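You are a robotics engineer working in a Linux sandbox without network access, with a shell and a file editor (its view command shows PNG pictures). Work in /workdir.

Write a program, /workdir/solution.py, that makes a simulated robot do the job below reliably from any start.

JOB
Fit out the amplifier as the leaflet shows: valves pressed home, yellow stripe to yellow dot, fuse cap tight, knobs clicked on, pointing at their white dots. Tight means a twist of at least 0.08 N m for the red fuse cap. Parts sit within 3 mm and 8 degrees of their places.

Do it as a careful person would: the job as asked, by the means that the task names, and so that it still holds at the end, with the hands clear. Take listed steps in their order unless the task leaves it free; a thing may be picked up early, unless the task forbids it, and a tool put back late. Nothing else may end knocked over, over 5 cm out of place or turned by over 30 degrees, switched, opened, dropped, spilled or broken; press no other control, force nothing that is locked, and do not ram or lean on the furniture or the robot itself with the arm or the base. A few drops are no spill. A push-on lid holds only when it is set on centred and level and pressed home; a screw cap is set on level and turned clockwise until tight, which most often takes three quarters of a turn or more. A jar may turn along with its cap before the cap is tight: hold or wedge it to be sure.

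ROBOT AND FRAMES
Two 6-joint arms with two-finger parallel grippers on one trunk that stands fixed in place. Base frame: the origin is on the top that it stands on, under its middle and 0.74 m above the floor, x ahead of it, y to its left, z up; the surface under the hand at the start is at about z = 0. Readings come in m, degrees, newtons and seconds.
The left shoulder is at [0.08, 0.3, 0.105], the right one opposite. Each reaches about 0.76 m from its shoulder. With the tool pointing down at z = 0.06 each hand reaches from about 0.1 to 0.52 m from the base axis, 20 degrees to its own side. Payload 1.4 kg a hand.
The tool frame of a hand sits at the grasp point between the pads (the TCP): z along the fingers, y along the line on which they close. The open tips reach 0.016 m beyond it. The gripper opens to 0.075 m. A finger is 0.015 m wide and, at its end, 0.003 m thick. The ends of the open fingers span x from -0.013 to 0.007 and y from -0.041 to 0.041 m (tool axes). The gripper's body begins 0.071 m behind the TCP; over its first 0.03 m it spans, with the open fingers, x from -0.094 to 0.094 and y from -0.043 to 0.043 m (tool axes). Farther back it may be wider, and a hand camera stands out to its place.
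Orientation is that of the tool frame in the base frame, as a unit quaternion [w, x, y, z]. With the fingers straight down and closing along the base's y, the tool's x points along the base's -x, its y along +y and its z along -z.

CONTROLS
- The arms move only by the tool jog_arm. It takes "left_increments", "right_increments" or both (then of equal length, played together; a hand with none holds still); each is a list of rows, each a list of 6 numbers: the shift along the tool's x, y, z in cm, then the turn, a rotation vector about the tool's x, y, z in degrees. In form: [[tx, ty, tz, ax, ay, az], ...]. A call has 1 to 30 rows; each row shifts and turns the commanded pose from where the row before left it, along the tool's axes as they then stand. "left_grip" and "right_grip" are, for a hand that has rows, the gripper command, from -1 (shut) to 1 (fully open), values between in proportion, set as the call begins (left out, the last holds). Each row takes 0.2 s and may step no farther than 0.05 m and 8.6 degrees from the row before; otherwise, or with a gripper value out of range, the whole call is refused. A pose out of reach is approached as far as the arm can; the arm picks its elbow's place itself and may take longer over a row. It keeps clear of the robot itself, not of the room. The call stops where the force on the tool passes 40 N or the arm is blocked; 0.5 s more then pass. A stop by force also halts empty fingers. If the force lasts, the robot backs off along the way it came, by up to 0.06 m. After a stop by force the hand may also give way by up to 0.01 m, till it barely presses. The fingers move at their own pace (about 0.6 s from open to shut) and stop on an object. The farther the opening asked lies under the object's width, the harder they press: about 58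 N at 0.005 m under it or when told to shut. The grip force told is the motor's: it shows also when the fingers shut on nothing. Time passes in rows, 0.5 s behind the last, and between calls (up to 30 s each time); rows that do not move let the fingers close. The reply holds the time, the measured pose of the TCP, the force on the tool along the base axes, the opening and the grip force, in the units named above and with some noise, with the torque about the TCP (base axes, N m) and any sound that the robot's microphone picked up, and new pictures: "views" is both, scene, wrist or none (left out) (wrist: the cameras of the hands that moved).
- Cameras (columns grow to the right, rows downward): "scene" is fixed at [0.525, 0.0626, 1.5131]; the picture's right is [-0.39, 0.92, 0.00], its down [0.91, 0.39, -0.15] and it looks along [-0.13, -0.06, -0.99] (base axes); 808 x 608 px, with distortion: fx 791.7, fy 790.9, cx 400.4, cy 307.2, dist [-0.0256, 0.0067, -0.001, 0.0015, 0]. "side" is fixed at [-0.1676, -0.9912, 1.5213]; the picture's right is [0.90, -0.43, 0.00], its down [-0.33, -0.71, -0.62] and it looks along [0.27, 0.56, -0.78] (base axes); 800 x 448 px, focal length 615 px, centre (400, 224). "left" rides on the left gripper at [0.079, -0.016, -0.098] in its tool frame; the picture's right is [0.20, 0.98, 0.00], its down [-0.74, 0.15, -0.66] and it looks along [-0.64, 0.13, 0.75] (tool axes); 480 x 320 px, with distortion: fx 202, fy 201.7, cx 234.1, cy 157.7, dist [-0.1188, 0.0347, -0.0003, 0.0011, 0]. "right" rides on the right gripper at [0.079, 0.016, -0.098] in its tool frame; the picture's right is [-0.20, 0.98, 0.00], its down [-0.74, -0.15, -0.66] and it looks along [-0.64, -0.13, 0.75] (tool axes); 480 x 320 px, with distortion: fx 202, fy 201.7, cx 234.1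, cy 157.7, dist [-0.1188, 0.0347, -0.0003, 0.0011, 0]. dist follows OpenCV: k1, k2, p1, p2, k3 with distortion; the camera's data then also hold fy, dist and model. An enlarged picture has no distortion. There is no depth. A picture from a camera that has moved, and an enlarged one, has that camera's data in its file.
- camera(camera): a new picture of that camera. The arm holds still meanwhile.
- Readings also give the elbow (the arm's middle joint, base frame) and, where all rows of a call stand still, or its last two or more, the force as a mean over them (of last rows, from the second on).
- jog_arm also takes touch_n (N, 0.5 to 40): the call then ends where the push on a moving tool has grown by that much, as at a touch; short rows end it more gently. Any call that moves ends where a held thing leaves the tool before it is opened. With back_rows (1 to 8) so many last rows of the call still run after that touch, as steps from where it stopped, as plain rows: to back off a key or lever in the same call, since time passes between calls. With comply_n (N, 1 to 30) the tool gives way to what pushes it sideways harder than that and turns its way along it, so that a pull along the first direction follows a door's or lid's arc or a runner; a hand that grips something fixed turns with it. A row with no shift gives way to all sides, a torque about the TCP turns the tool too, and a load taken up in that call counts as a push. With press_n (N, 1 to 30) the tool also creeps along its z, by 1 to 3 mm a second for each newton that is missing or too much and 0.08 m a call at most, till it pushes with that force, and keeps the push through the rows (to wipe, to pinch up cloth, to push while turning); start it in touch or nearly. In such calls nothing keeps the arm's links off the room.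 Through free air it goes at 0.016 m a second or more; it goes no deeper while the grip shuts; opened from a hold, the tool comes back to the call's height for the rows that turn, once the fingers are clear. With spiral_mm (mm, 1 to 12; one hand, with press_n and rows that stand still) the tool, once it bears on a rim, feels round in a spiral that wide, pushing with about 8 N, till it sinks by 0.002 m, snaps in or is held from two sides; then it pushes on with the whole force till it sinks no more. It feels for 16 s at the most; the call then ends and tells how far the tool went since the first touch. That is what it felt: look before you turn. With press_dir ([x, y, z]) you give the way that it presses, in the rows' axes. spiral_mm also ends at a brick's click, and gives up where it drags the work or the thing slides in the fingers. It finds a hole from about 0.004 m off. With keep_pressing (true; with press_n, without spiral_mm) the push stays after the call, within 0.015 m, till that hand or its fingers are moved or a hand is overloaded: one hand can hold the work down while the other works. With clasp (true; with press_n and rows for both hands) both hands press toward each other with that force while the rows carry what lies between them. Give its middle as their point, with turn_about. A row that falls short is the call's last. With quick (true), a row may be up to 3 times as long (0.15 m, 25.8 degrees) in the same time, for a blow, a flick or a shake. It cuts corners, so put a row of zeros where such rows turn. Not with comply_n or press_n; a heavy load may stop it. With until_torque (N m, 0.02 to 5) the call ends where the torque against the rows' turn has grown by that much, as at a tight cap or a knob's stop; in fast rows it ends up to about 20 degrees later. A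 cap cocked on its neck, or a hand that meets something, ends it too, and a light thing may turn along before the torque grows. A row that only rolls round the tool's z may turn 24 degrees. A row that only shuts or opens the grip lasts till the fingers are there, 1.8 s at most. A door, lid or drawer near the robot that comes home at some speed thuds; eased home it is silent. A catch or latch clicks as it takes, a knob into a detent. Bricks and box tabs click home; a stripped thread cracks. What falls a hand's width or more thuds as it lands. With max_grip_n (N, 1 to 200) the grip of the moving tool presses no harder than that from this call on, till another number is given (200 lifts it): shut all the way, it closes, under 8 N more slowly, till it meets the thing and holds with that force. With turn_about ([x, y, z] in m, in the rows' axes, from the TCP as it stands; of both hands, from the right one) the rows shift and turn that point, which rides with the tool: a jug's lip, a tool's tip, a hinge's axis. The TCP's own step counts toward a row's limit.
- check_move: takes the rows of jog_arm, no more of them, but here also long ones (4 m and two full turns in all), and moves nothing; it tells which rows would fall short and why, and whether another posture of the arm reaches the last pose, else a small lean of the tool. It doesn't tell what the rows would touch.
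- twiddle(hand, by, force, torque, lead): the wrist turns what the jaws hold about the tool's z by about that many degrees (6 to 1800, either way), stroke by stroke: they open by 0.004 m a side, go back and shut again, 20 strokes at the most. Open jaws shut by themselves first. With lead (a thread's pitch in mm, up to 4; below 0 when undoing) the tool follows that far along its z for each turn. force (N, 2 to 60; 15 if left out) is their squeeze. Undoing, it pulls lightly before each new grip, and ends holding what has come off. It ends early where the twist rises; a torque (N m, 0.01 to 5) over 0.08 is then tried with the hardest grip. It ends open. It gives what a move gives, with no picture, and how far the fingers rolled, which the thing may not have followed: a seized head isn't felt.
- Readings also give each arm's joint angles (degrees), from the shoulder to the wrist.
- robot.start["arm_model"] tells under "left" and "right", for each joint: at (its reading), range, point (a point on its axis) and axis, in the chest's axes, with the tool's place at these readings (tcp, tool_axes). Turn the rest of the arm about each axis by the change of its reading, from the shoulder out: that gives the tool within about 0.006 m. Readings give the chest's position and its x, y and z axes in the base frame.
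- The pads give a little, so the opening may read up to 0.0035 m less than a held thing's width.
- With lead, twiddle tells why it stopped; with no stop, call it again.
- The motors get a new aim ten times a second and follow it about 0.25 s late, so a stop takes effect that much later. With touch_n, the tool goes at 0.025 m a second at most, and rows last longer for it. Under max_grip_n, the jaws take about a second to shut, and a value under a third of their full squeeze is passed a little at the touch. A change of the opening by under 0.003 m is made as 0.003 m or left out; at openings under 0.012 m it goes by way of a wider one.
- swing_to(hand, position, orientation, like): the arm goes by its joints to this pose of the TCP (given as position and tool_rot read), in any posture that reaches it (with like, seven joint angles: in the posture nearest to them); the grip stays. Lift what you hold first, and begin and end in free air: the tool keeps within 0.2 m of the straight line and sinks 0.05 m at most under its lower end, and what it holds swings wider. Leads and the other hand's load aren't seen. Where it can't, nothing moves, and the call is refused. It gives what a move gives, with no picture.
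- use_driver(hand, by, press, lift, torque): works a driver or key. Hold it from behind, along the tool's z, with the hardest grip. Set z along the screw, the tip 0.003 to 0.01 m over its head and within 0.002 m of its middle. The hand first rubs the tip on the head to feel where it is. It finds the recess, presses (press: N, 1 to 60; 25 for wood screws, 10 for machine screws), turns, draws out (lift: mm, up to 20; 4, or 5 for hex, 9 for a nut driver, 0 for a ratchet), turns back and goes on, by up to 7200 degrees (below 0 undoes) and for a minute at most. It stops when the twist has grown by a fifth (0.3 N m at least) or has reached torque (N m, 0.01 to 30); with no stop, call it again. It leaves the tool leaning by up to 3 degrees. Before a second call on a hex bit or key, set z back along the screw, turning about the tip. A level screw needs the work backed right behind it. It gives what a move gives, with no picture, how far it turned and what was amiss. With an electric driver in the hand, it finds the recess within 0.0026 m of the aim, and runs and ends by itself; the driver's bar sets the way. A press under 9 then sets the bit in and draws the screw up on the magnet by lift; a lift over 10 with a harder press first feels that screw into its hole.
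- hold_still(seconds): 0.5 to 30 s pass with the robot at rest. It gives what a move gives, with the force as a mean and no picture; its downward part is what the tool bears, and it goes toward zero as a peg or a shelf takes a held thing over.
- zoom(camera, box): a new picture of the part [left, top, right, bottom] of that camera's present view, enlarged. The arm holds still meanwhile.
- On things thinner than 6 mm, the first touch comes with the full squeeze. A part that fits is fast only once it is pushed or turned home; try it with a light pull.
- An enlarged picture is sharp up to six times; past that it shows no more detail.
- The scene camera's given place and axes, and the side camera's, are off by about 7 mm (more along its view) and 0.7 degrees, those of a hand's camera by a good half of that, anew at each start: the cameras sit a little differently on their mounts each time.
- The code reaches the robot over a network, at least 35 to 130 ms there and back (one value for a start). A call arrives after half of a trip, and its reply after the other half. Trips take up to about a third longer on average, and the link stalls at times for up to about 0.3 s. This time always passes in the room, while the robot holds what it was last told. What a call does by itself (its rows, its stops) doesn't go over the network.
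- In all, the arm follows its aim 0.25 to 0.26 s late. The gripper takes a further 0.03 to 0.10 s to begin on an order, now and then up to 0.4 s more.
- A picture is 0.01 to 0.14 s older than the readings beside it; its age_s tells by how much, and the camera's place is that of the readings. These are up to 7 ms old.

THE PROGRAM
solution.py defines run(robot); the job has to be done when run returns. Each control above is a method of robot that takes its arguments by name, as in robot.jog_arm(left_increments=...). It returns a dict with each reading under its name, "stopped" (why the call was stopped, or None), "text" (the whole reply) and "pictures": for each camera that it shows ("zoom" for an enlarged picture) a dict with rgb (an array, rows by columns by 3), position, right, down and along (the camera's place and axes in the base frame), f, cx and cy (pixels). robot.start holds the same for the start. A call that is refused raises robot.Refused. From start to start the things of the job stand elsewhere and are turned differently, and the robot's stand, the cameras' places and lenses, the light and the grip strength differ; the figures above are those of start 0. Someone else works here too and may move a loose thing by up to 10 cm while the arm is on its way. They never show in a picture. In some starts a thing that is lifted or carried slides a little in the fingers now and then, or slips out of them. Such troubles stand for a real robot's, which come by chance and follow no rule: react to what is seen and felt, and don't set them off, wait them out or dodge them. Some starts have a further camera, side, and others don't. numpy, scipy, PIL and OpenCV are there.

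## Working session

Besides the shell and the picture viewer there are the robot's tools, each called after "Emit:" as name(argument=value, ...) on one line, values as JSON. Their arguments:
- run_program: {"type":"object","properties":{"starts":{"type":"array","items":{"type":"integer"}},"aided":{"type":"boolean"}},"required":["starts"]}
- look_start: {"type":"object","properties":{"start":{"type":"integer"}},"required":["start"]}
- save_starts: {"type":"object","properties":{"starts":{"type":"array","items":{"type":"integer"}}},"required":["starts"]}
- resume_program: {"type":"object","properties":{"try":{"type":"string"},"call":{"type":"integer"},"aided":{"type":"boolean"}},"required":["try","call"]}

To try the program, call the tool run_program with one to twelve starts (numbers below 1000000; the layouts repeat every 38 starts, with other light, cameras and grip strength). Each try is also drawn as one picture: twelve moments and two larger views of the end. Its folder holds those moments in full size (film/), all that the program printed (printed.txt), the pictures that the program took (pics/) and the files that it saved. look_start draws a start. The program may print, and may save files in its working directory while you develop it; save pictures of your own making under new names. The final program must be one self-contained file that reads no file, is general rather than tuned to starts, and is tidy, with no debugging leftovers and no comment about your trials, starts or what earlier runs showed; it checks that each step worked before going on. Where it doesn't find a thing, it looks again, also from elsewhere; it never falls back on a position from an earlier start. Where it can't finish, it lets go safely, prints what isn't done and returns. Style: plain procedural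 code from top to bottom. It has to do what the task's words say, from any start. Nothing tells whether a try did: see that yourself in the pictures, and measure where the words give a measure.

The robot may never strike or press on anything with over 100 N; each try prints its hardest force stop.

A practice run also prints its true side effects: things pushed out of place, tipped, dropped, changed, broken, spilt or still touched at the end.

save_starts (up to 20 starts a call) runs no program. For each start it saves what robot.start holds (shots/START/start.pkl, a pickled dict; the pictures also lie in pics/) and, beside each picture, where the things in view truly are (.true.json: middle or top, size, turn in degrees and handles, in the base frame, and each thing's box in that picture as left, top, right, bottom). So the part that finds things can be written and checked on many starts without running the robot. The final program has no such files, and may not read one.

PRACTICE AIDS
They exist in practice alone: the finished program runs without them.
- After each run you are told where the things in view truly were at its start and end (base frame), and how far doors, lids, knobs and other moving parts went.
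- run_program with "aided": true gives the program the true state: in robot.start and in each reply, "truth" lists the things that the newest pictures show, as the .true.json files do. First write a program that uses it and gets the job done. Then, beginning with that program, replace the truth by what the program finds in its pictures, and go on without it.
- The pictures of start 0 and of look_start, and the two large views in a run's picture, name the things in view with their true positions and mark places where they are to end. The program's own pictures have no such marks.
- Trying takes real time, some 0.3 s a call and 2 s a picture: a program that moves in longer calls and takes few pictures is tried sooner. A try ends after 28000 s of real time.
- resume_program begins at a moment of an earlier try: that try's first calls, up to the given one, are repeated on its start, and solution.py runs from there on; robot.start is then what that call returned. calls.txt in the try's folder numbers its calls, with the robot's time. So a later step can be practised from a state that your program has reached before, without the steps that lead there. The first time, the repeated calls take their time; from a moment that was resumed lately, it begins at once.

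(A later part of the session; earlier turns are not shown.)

Emit:
run_program(starts=[40,42,43,47,48,51,60,67,68,69,73], aided=true)

```text
start 40: the program ran to its end; ended at 293 s after 165 calls; force stops 0; side effects: none; picture: runs/040_start40/film.png
truly, at the start (base frame, m): amplifier chassis middle [0.335, -0.01, 0.052], turned -90.0 degrees; screening can middle [0.24, -0.397, 0.04], turned 126.0 degrees; screening can middle [0.371, -0.415, 0.04], turned 8.0 degrees; cartridge fuse middle [0.355, -0.295, 0.02], turned -87.0 degrees; tall valve middle [0.345, 0.408, 0.015], turned 69.0 degrees; tall valve middle [0.274, 0.218, 0.057], turned -90.0 degrees; tall valve middle [0.274, 0.284, 0.057], turned -90.0 degrees; tall valve middle [0.468, 0.332, 0.015], turned -48.0 degrees; fat valve middle [0.545, 0.14, 0.023], turned 49.0 degrees; short valve middle [0.204, 0.218, 0.041], turned -90.0 degrees; short valve middle [0.431, -0.252, 0.016], turned 143.0 degrees; red fuse cap middle [0.175, -0.302, 0.013], turned -67.0 degrees; cream knob middle [0.189, -0.235, 0.009], turned -132.0 degrees; cream knob middle [0.153, -0.096, 0.009], turned -48.0 degrees; cream knob middle [0.277, -0.24, 0.009], turned -165.0 degrees; small valve block middle [0.353, -0.262, 0.009], turned -87.0 degrees
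truly, at the end (base frame, m): amplifier chassis middle [0.335, -0.01, 0.052], turned -90.0 degrees; screening can middle [0.24, -0.397, 0.04], turned 126.0 degrees; screening can middle [0.371, -0.415, 0.04], turned 8.0 degrees; tall valve middle [0.345, 0.408, 0.015], turned 69.0 degrees; tall valve middle [0.274, 0.218, 0.057], turned -90.0 degrees; tall valve middle [0.274, 0.284, 0.057], turned -90.0 degrees; tall valve middle [0.468, 0.332, 0.015], turned -48.0 degrees; fat valve middle [0.545, 0.14, 0.023], turned 49.0 degrees; short valve middle [0.204, 0.218, 0.041], turned -90.0 degrees; short valve middle [0.431, -0.252, 0.016], turned 143.0 degrees; red fuse cap middle [0.175, -0.302, 0.013], turned -67.0 degrees; cream knob middle [0.189, -0.235, 0.009], turned -132.0 degrees; cream knob middle [0.153, -0.096, 0.009], turned -48.0 degrees; cream knob middle [0.277, -0.24, 0.009], turned -165.0 degrees; brass thumb nut middle [0.162, 0.67, 0.008], turned -90.0 degrees; large valve block middle [0.274, 0.251, 0.009], turned -90.0 degrees

start 42: the program ran to its end; ended at 267 s after 144 calls; force stops 0; side effects: none; picture: runs/040_start42/film.png
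truly, at the start (base frame, m): amplifier chassis middle [0.315, 0.093, 0.052], turned -178.0 degrees; screening can middle [0.044, -0.13, 0.04], turned 103.0 degrees; screening can middle [0.233, -0.295, 0.04], turned 110.0 degrees; cartridge fuse middle [0.38, -0.182, 0.02], turned -117.0 degrees; tall valve middle [0.307, 0.468, 0.015], turned 7.0 degrees; tall valve middle [0.36, 0.319, 0.057], turned -90.0 degrees; tall valve middle [0.36, 0.385, 0.057], turned -90.0 degrees; tall valve middle [0.423, 0.466, 0.015], turned -121.0 degrees; fat valve middle [0.541, 0.398, 0.023], turned 140.0 degrees; short valve middle [0.239, 0.332, 0.016], turned 153.0 degrees; short valve middle [0.492, -0.205, 0.016], turned -47.0 degrees; red fuse cap middle [0.301, -0.209, 0.013], turned 0.0 degrees; cream knob middle [0.237, -0.06, 0.009], turned -71.0 degrees; cream knob middle [0.157, -0.107, 0.009], turned -29.0 degrees; cream knob middle [0.218, -0.211, 0.009], turned 149.0 degrees; large valve block middle [0.36, 0.352, 0.009], turned -90.0 degrees
truly, at the end (base frame, m): amplifier chassis middle [0.315, 0.093, 0.052], turned -178.0 degrees; screening can middle [0.044, -0.13, 0.04], turned 103.0 degrees; screening can middle [0.233, -0.295, 0.04], turned 110.0 degrees; tall valve middle [0.307, 0.468, 0.015], turned 7.0 degrees; tall valve middle [0.36, 0.319, 0.057], turned -90.0 degrees; tall valve middle [0.36, 0.385, 0.057], turned -90.0 degrees; tall valve middle [0.423, 0.466, 0.015], turned -121.0 degrees; fat valve middle [0.541, 0.398, 0.023], turned 140.0 degrees; short valve middle [0.239, 0.332, 0.016], turned 153.0 degrees; short valve middle [0.492, -0.205, 0.016], turned -47.0 degrees; red fuse cap middle [0.301, -0.209, 0.013], turned 0.0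 degrees; cream knob middle [0.237, -0.06, 0.009], turned -71.0 degrees; cream knob middle [0.157, -0.107, 0.009], turned -29.0 degrees; cream knob middle [0.218, -0.211, 0.009], turned 149.0 degrees; brass thumb nut middle [0.212, 0.77, 0.008], turned -90.0 degrees

start 43: the program ran to its end; ended at 214 s after 170 calls; force stops 0; side effects: none; picture: runs/040_start43/film.png
truly, at the start (base frame, m): amplifier chassis middle [0.385, 0.14, 0.052], turned -90.0 degrees; screening can middle [0.196, 0.129, 0.04], turned 9.0 degrees; screening can middle [0.277, -0.238, 0.04], turned 83.0 degrees; cartridge fuse middle [0.408, -0.201, 0.02], turned -70.0 degrees; tall valve middle [0.184, 0.526, 0.015], turned -177.0 degrees; tall valve middle [0.349, 0.361, 0.057], turned -87.0 degrees; tall valve middle [0.449, 0.537, 0.015], turned 60.0 degrees; tall valve middle [0.569, 0.297, 0.015], turned 156.0 degrees; fat valve middle [0.419, 0.364, 0.062], turned -87.0 degrees; short valve middle [0.279, 0.358, 0.041], turned -87.0 degrees; short valve middle [0.426, -0.117, 0.016], turned 59.0 degrees; red fuse cap middle [0.24, -0.133, 0.013], turned -145.0 degrees; cream knob middle [0.202, -0.001, 0.009], turned -88.0 degrees; cream knob middle [0.156, -0.067, 0.009], turned -7.0 degrees; cream knob middle [0.102, -0.035, 0.009], turned -111.0 degrees; large valve block middle [0.348, 0.394, 0.009], turned -87.0 degrees
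truly, at the end (base frame, m): amplifier chassis middle [0.385, 0.14, 0.052], turned -90.0 degrees; screening can middle [0.196, 0.129, 0.04], turned 9.0 degrees; screening can middle [0.277, -0.238, 0.04], turned 83.0 degrees; tall valve middle [0.184, 0.526, 0.015], turned -177.0 degrees; tall valve middle [0.349, 0.361, 0.057], turned -87.0 degrees; tall valve middle [0.449, 0.537, 0.015], turned 60.0 degrees; tall valve middle [0.569, 0.297, 0.015], turned 156.0 degrees; fat valve middle [0.419, 0.364, 0.062], turned -87.0 degrees; short valve middle [0.279, 0.358, 0.041], turned -87.0 degrees; short valve middle [0.426, -0.117, 0.016], turned 59.0 degrees; red fuse cap middle [0.24, -0.133, 0.013], turned -145.0 degrees; cream knob middle [0.202, -0.001, 0.009], turned -88.0 degrees; cream knob middle [0.156, -0.067, 0.009], turned -7.0 degrees; cream knob middle [0.102, -0.035, 0.009], turned -111.0 degrees

start 47: the program ran to its end; ended at 307 s after 166 calls; force stops 0; side effects: none; picture: runs/040_start47/film.png
truly, at the start (base frame, m): amplifier chassis middle [0.394, 0.03, 0.052], turned -91.0 degrees; screening can middle [0.391, -0.199, 0.04], turned -141.0 degrees; screening can middle [0.238, 0.028, 0.04], turned -9.0 degrees; cartridge fuse middle [0.493, -0.277, 0.02], turned -78.0 degrees; tall valve middle [0.281, 0.428, 0.015], turned 73.0 degrees; tall valve middle [0.362, 0.215, 0.047], turned 72.0 degrees; tall valve middle [0.356, 0.411, 0.015], turned 164.0 degrees; tall valve middle [0.456, 0.417, 0.015], turned 58.0 degrees; fat valve middle [0.508, 0.321, 0.023], turned 88.0 degrees; short valve middle [0.2, 0.324, 0.016], turned 92.0 degrees; short valve middle [0.48, -0.218, 0.041], turned -78.0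 degrees; red fuse cap middle [0.318, -0.195, 0.013], turned 0.0 degrees; cream knob middle [0.242, -0.154, 0.009], turned -38.0 degrees; cream knob middle [0.147, -0.037, 0.009], turned 6.0 degrees; cream knob middle [0.221, -0.242, 0.009], turned -48.0 degrees; large valve block middle [0.36, 0.302, 0.009], turned -90.0 degrees
truly, at the end (base frame, m): amplifier chassis middle [0.394, 0.03, 0.052], turned -91.0 degrees; screening can middle [0.391, -0.199, 0.04], turned -141.0 degrees; screening can middle [0.238, 0.028, 0.04], turned -9.0 degrees; tall valve middle [0.281, 0.428, 0.015], turned 73.0 degrees; tall valve middle [0.362, 0.215, 0.047], turned 72.0 degrees; tall valve middle [0.356, 0.411, 0.015], turned 164.0 degrees; tall valve middle [0.456, 0.417, 0.015], turned 58.0 degrees; fat valve middle [0.508, 0.321, 0.023], turned 88.0 degrees; short valve middle [0.2, 0.324, 0.016], turned 92.0 degrees; short valve middle [0.48, -0.218, 0.041], turned -78.0 degrees; red fuse cap middle [0.318, -0.195, 0.013], turned 0.0 degrees; cream knob middle [0.242, -0.154, 0.009], turned -38.0 degrees; cream knob middle [0.147, -0.037, 0.009], turned 6.0 degrees; cream knob middle [0.221, -0.242, 0.009], turned -48.0 degrees; large valve block middle [0.36, 0.302, 0.009], turned -90.0 degrees; white f key middle [0.39, 0.516, 0.011], turned -90.0 degrees

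start 48: the program ran to its end; ended at 276 s after 157 calls; force stops 0; side effects: none; picture: runs/040_start48/film.png
truly, at the start (base frame, m): amplifier chassis middle [0.349, 0.066, 0.052], turned 1.0 degrees; screening can middle [0.297, -0.27, 0.04], turned -94.0 degrees; screening can middle [0.24, -0.183, 0.04], turned 88.0 degrees; cartridge fuse middle [0.442, -0.207, 0.02], turned -97.0 degrees; tall valve middle [0.208, 0.449, 0.016], turned 114.0 degrees; tall valve middle [0.374, 0.237, 0.015], turned -5.0 degrees; tall valve middle [0.346, 0.514, 0.015], turned 23.0 degrees; tall valve middle [0.604, 0.359, 0.015], turned 68.0 degrees; fat valve middle [0.543, 0.235, 0.023], turned -135.0 degrees; short valve middle [0.125, 0.311, 0.016], turned 8.0 degrees; short valve middle [0.449, -0.147, 0.041], turned -97.0 degrees; red fuse cap middle [0.336, -0.175, 0.013], turned -31.0 degrees; cream knob middle [0.258, -0.11, 0.009], turned -68.0 degrees; cream knob middle [0.122, -0.04, 0.009], turned 165.0 degrees; cream knob middle [0.098, -0.126, 0.009], turned -85.0 degrees; small valve block middle [0.446, -0.174, 0.009], turned -97.0 degrees
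truly, at the end (base frame, m): amplifier chassis middle [0.349, 0.066, 0.052], turned 1.0 degrees; screening can middle [0.297, -0.27, 0.04], turned -94.0 degrees; screening can middle [0.24, -0.183, 0.04], turned 88.0 degrees; cartridge fuse middle [0.442, -0.207, 0.02], turned -97.0 degrees; tall valve middle [0.208, 0.449, 0.016], turned 114.0 degrees; tall valve middle [0.374, 0.237, 0.015], turned -5.0 degrees; tall valve middle [0.346, 0.514, 0.015], turned 23.0 degrees; tall valve middle [0.604, 0.359, 0.015], turned 68.0 degrees; fat valve middle [0.543, 0.235, 0.023], turned -135.0 degrees; short valve middle [0.125, 0.311, 0.016], turned 8.0 degrees; short valve middle [0.449, -0.147, 0.041], turned -97.0 degrees; red fuse cap middle [0.336, -0.175, 0.013], turned -31.0 degrees; cream knob middle [0.258, -0.11, 0.009], turned -68.0 degrees; cream knob middle [0.122, -0.04, 0.009], turned 165.0 degrees; cream knob middle [0.098, -0.126, 0.009], turned -85.0 degrees; large valve block middle [0.327, 0.381, 0.009], turned -78.0 degrees

start 51: the program did not end by itself; ended at 206 s after 124 calls; force stops 0; side effects: none; picture: runs/040_start51/film.png
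truly, at the start (base frame, m): amplifier chassis middle [0.352, -0.345, 0.052], turned -88.0 degrees; screening can middle [0.121, -0.51, 0.04], turned -93.0 degrees; screening can middle [0.342, -0.689, 0.04], turned 47.0 degrees; cartridge fuse middle [0.434, -0.643, 0.02], turned -95.0 degrees; tall valve middle [0.242, 0.016, 0.015], turned 84.0 degrees; tall valve middle [0.36, -0.131, 0.057], turned -90.0 degrees; tall valve middle [0.372, 0.019, 0.015], turned -41.0 degrees; tall valve middle [0.465, 0.04, 0.015], turned 153.0 degrees; fat valve middle [0.548, -0.104, 0.023], turned 169.0 degrees; short valve middle [0.138, -0.195, 0.016], turned 180.0 degrees; short valve middle [0.383, -0.61, 0.018], turned 175.0 degrees; red fuse cap middle [0.199, -0.634, 0.013], turned 89.0 degrees; cream knob middle [0.28, -0.573, 0.009], turned -63.0 degrees; cream knob middle [0.106, -0.415, 0.009], turned -143.0 degrees; cream knob middle [0.116, -0.593, 0.009], turned -36.0 degrees; black key middle [0.416, 0.293, 0.017], turned -90.0 degrees
truly, at the end (base frame, m): amplifier chassis middle [0.352, -0.345, 0.052], turned -88.0 degrees; screening can middle [0.121, -0.51, 0.04], turned -93.0 degrees; screening can middle [0.342, -0.689, 0.04], turned 47.0 degrees; tall valve middle [0.242, 0.016, 0.015], turned 84.0 degrees; tall valve middle [0.36, -0.131, 0.057], turned -90.0 degrees; tall valve middle [0.372, 0.019, 0.015], turned -41.0 degrees; tall valve middle [0.465, 0.04, 0.015], turned 153.0 degrees; fat valve middle [0.548, -0.104, 0.023], turned 169.0 degrees; short valve middle [0.138, -0.195, 0.016], turned 180.0 degrees; short valve middle [0.383, -0.61, 0.018], turned 175.0 degrees; red fuse cap middle [0.199, -0.634, 0.013], turned 89.0 degrees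; cream knob middle [0.28, -0.573, 0.009], turned -63.0 degrees; cream knob middle [0.106, -0.415, 0.009], turned -143.0 degrees; cream knob middle [0.116, -0.593, 0.009], turned -36.0 degrees; key stop rail middle [0.21, 0.49, 0.007], turned -90.0 degrees; brass thumb nut middle [0.212, 0.32, 0.008], turned -90.0 degrees

start 60: the program ran to its end; ended at 362 s after 208 calls; force stops 0; side effects: none; picture: runs/040_start60/film.png
truly, at the start (base frame, m): amplifier chassis middle [0.335, -0.01, 0.052], turned -90.0 degrees; screening can middle [0.426, -0.387, 0.04], turned -165.0 degrees; screening can middle [0.186, -0.392, 0.04], turned 179.0 degrees; cartridge fuse middle [0.367, -0.29, 0.02], turned -75.0 degrees; tall valve middle [0.24, 0.285, 0.057], turned -90.0 degrees; tall valve middle [0.354, 0.17, 0.051], turned 81.0 degrees; tall valve middle [0.293, 0.366, 0.015], turned 46.0 degrees; tall valve middle [0.514, 0.338, 0.015], turned 40.0 degrees; fat valve middle [0.517, 0.189, 0.023], turned 161.0 degrees; short valve middle [0.24, 0.219, 0.041], turned -90.0 degrees; short valve middle [0.351, -0.232, 0.041], turned -75.0 degrees; red fuse cap middle [0.182, -0.264, 0.013], turned 74.0 degrees; cream knob middle [0.25, -0.227, 0.009], turned -75.0 degrees; cream knob middle [0.11, -0.193, 0.009], turned 153.0 degrees; cream knob middle [0.171, -0.161, 0.009], turned 8.0 degrees; small valve block middle [0.358, -0.258, 0.009], turned -75.0 degrees
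truly, at the end (base frame, m): amplifier chassis middle [0.335, -0.01, 0.052], turned -90.0 degrees; screening can middle [0.426, -0.387, 0.04], turned -165.0 degrees; screening can middle [0.186, -0.392, 0.04], turned 179.0 degrees; cartridge fuse middle [0.367, -0.29, 0.02], turned -75.0 degrees; tall valve middle [0.24, 0.285, 0.057], turned -90.0 degrees; tall valve middle [0.354, 0.17, 0.051], turned 81.0 degrees; tall valve middle [0.293, 0.366, 0.015], turned 46.0 degrees; tall valve middle [0.514, 0.338, 0.015], turned 40.0 degrees; fat valve middle [0.517, 0.189, 0.023], turned 161.0 degrees; short valve middle [0.24, 0.219, 0.041], turned -90.0 degrees; short valve middle [0.351, -0.232, 0.041], turned -75.0 degrees; red fuse cap middle [0.182, -0.264, 0.013], turned 74.0 degrees; cream knob middle [0.25, -0.227, 0.009], turned -75.0 degrees; cream knob middle [0.11, -0.193, 0.009], turned 153.0 degrees; cream knob middle [0.171, -0.161, 0.009], turned 8.0 degrees; large valve block middle [0.31, 0.252, 0.009], turned -90.0 degrees

start 67: the program ran to its end; ended at 345 s after 180 calls; force stops 0; side effects: none; picture: runs/040_start67/film.png
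truly, at the start (base frame, m): amplifier chassis middle [0.395, 0.045, 0.052], turned -85.0 degrees; screening can middle [0.209, -0.334, 0.04], turned -78.0 degrees; screening can middle [0.489, -0.213, 0.04], turned 11.0 degrees; cartridge fuse middle [0.414, -0.258, 0.02], turned -96.0 degrees; tall valve middle [0.29, 0.335, 0.057], turned -90.0 degrees; tall valve middle [0.36, 0.269, 0.057], turned -90.0 degrees; tall valve middle [0.36, 0.335, 0.057], turned -90.0 degrees; tall valve middle [0.351, 0.404, 0.015], turned 74.0 degrees; fat valve middle [0.625, 0.207, 0.023], turned 42.0 degrees; short valve middle [0.29, 0.269, 0.041], turned -90.0 degrees; short valve middle [0.342, -0.147, 0.016], turned -58.0 degrees; red fuse cap middle [0.207, -0.25, 0.013], turned -127.0 degrees; cream knob middle [0.231, -0.12, 0.009], turned -34.0 degrees; cream knob middle [0.072, -0.044, 0.009], turned 137.0 degrees; cream knob middle [0.205, -0.197, 0.009], turned 134.0 degrees; large valve block middle [0.36, 0.302, 0.009], turned -90.0 degrees
truly, at the end (base frame, m): amplifier chassis middle [0.395, 0.045, 0.052], turned -85.0 degrees; screening can middle [0.209, -0.334, 0.04], turned -78.0 degrees; screening can middle [0.489, -0.213, 0.04], turned 11.0 degrees; cartridge fuse middle [0.414, -0.258, 0.02], turned -96.0 degrees; tall valve middle [0.29, 0.335, 0.057], turned -90.0 degrees; tall valve middle [0.36, 0.269, 0.057], turned -90.0 degrees; tall valve middle [0.36, 0.335, 0.057], turned -90.0 degrees; tall valve middle [0.351, 0.404, 0.015], turned 74.0 degrees; fat valve middle [0.625, 0.207, 0.023], turned 42.0 degrees; short valve middle [0.29, 0.269, 0.041], turned -90.0 degrees; short valve middle [0.342, -0.147, 0.016], turned -58.0 degrees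; red fuse cap middle [0.207, -0.25, 0.013], turned -127.0 degrees; cream knob middle [0.231, -0.12, 0.009], turned -34.0 degrees; cream knob middle [0.072, -0.044, 0.009], turned 137.0 degrees; cream knob middle [0.205, -0.197, 0.009], turned 134.0 degrees; brass thumb nut middle [0.212, 0.72, 0.008], turned -90.0 degrees

start 68: the program ran to its end; ended at 261 s after 143 calls; force stops 0; side effects: none; picture: runs/040_start68/film.png
truly, at the start (base frame, m): amplifier chassis middle [0.399, 0.08, 0.052], turned -91.0 degrees; screening can middle [0.153, 0.127, 0.04], turned -114.0 degrees; screening can middle [0.243, -0.046, 0.04], turned 56.0 degrees; cartridge fuse middle [0.424, -0.227, 0.02], turned -83.0 degrees; tall valve middle [0.29, 0.385, 0.057], turned -90.0 degrees; tall valve middle [0.349, 0.264, 0.047], turned -169.0 degrees; tall valve middle [0.41, 0.461, 0.015], turned -98.0 degrees; tall valve middle [0.652, 0.273, 0.015], turned -30.0 degrees; fat valve middle [0.585, 0.302, 0.023], turned -12.0 degrees; short valve middle [0.29, 0.319, 0.041], turned -90.0 degrees; short valve middle [0.495, -0.121, 0.016], turned 168.0 degrees; red fuse cap middle [0.419, -0.296, 0.013], turned 24.0 degrees; cream knob middle [0.304, -0.179, 0.009], turned -50.0 degrees; cream knob middle [0.251, 0.017, 0.009], turned -132.0 degrees; cream knob middle [0.172, -0.085, 0.009], turned -69.0 degrees; large valve block middle [0.36, 0.352, 0.009], turned -90.0 degrees
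truly, at the end (base frame, m): amplifier chassis middle [0.399, 0.08, 0.052], turned -91.0 degrees; screening can middle [0.153, 0.127, 0.04], turned -114.0 degrees; screening can middle [0.243, -0.046, 0.04], turned 56.0 degrees; tall valve middle [0.29, 0.385, 0.057], turned -90.0 degrees; tall valve middle [0.349, 0.264, 0.047], turned -169.0 degrees; tall valve middle [0.41, 0.461, 0.015], turned -98.0 degrees; tall valve middle [0.652, 0.273, 0.015], turned -30.0 degrees; fat valve middle [0.585, 0.302, 0.023], turned -12.0 degrees; short valve middle [0.29, 0.319, 0.041], turned -90.0 degrees; short valve middle [0.495, -0.121, 0.016], turned 168.0 degrees; red fuse cap middle [0.419, -0.296, 0.013], turned 24.0 degrees; cream knob middle [0.304, -0.179, 0.009], turned -50.0 degrees; cream knob middle [0.251, 0.017, 0.009], turned -132.0 degrees; cream knob middle [0.172, -0.085, 0.009], turned -69.0 degrees; large valve block middle [0.36, 0.352, 0.009], turned -90.0 degrees; small valve block middle [0.42, -0.194, 0.009], turned -83.0 degrees

start 69: the program ran to its end; ended at 258 s after 146 calls; force stops 0; side effects: none; picture: runs/040_start69/film.png
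truly, at the start (base frame, m): amplifier chassis middle [0.279, 0.035, 0.052], turned 178.0 degrees; screening can middle [0.115, -0.195, 0.04], turned 36.0 degrees; screening can middle [0.352, -0.344, 0.04], turned 163.0 degrees; tall valve middle [0.249, 0.39, 0.015], turned 36.0 degrees; tall valve middle [0.43, 0.224, 0.057], turned -96.0 degrees; tall valve middle [0.437, 0.29, 0.057], turned -96.0 degrees; tall valve middle [0.383, 0.373, 0.015], turned 70.0 degrees; fat valve middle [0.558, 0.248, 0.021], turned -51.0 degrees; short valve middle [0.361, 0.231, 0.041], turned -96.0 degrees; short valve middle [0.419, -0.182, 0.041], turned -65.0 degrees; red fuse cap middle [0.175, -0.252, 0.013], turned -24.0 degrees; cream knob middle [0.286, -0.191, 0.009], turned -105.0 degrees; cream knob middle [0.145, -0.122, 0.009], turned -18.0 degrees; cream knob middle [0.204, -0.126, 0.009], turned -92.0 degrees; large valve block middle [0.434, 0.257, 0.009], turned -96.0 degrees; small valve block middle [0.431, -0.207, 0.009], turned -65.0 degrees
truly, at the end (base frame, m): amplifier chassis middle [0.279, 0.035, 0.052], turned 178.0 degrees; screening can middle [0.115, -0.195, 0.04], turned 36.0 degrees; screening can middle [0.352, -0.344, 0.04], turned 163.0 degrees; cartridge fuse middle [0.445, -0.237, 0.02], turned -65.0 degrees; tall valve middle [0.249, 0.39, 0.015], turned 36.0 degrees; tall valve middle [0.43, 0.224, 0.057], turned -96.0 degrees; tall valve middle [0.437, 0.29, 0.057], turned -96.0 degrees; tall valve middle [0.383, 0.373, 0.015], turned 70.0 degrees; fat valve middle [0.558, 0.248, 0.021], turned -51.0 degrees; short valve middle [0.361, 0.231, 0.041], turned -96.0 degrees; short valve middle [0.419, -0.182, 0.041], turned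 -65.0 degrees; red fuse cap middle [0.175, -0.252, 0.013], turned -24.0 degrees; cream knob middle [0.286, -0.191, 0.009], turned -105.0 degrees; cream knob middle [0.145, -0.122, 0.009], turned -18.0 degrees; cream knob middle [0.204, -0.126, 0.009], turned -92.0 degrees; brass thumb nut middle [0.212, 0.72, 0.008], turned -90.0 degrees

start 73: the program ran to its end; ended at 309 s after 213 calls; force stops 0; side effects: none; picture: runs/040_start73/film.png
truly, at the start (base frame, m): amplifier chassis middle [0.31, -0.163, 0.052], turned 1.0 degrees; screening can middle [0.231, -0.356, 0.04], turned 11.0 degrees; screening can middle [0.056, -0.45, 0.04], turned -9.0 degrees; cartridge fuse middle [0.362, -0.391, 0.02], turned -84.0 degrees; tall valve middle [0.274, 0.212, 0.015], turned 76.0 degrees; tall valve middle [0.31, 0.019, 0.057], turned -90.0 degrees; tall valve middle [0.31, 0.085, 0.057], turned -90.0 degrees; tall valve middle [0.364, 0.15, 0.015], turned 85.0 degrees; fat valve middle [0.499, 0.042, 0.023], turned 118.0 degrees; short valve middle [0.236, -0.029, 0.032], turned -18.0 degrees; short valve middle [0.403, -0.337, 0.016], turned 44.0 degrees; red fuse cap middle [0.119, -0.444, 0.013], turned 171.0 degrees; cream knob middle [0.293, -0.427, 0.009], turned -99.0 degrees; cream knob middle [0.168, -0.369, 0.009], turned -122.0 degrees; cream knob middle [0.28, -0.502, 0.009], turned 149.0 degrees; black key middle [0.366, 0.309, 0.017], turned -90.0 degrees
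truly, at the end (base frame, m): amplifier chassis middle [0.31, -0.163, 0.052], turned 1.0 degrees; screening can middle [0.231, -0.356, 0.04], turned 11.0 degrees; screening can middle [0.056, -0.45, 0.04], turned -9.0 degrees; tall valve middle [0.274, 0.212, 0.015], turned 76.0 degrees; tall valve middle [0.31, 0.019, 0.057], turned -90.0 degrees; tall valve middle [0.31, 0.085, 0.057], turned -90.0 degrees; tall valve middle [0.364, 0.15, 0.015], turned 85.0 degrees; fat valve middle [0.499, 0.042, 0.023], turned 118.0 degrees; short valve middle [0.236, -0.029, 0.032], turned -18.0 degrees; short valve middle [0.403, -0.337, 0.016], turned 44.0 degrees; red fuse cap middle [0.119, -0.444, 0.013], turned 171.0 degrees; cream knob middle [0.293, -0.427, 0.009], turned -99.0 degrees; cream knob middle [0.168, -0.369, 0.009], turned -122.0 degrees; cream knob middle [0.28, -0.502, 0.009], turned 149.0 degrees; small valve block middle [0.359, -0.358, 0.009], turned -84.0 degrees; brass thumb nut middle [0.162, 0.47, 0.008], turned -90.0 degrees
```

```bash
cd /workdir; ls; wc -l src/*.py dev/*.py; ls tools; df -h . | tail -1; free -m
```

```text
__pycache__
data
dev
old
pics
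runs
shots
solution.py
src
start0
tools
view
   202 src/a_geometry.py
   181 src/b_world.py
   227 src/c_motion.py
   276 src/d_cameras.py
   203 src/e_outline.py
   326 src/f_finding.py
   195 src/g_planning.py
   133 src/h_survey.py
   374 src/i_handling.py
    46 src/y_setup.py
   104 src/z_run.py
     3 dev/_res.py
    34 dev/_x.py
    13 dev/cal.py
    53 dev/cap1.py
    20 dev/close.py
     3 dev/full.py
    69 dev/harness.py
    22 dev/ins1.py
    17 dev/ins2.py
    15 dev/ins3.py
    58 dev/ins4.py
    53 dev/ins5.py
    17 dev/prep.py
    35 dev/prims.py
    12 dev/surv2.py
    18 dev/track.py
    48 dev/x1.py
    42 dev/x2.py
    28 dev/x3.py
    32 dev/x4.py
    31 dev/x5.py
  2890 total
ba1.py
brief.sh
build.sh
cal1.py
cal2.py
cal3.py
crops.py
dims.py
dry.py
ed.py
hist.py
k0.py
lay.py
leaf.py
leaf2.py
lg.sh
lib.py
mock.py
odd.py
ov.py
par.sh
res.sh
selfcol.py
spins.py
summ.py
surv.py
t_cal_paths.py
t_calpts.py
t_cand.py
t_chassis.py
t_clut.py
t_crop.py
t_dims.py
t_dome.py
t_find.py
t_guess.py
t_mem.py
t_park.py
t_plan.py
t_reach.py
t_score.py
t_spin.py
t_src.py
t_why.py
v1.py
v2.py
v3.py
/dev/vda        252G   13G   69G  16% /
               total        used        free      shared  buff/cache   available
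Mem:            3984         357        3330          13         526        3627
Swap:              0           0           0
```

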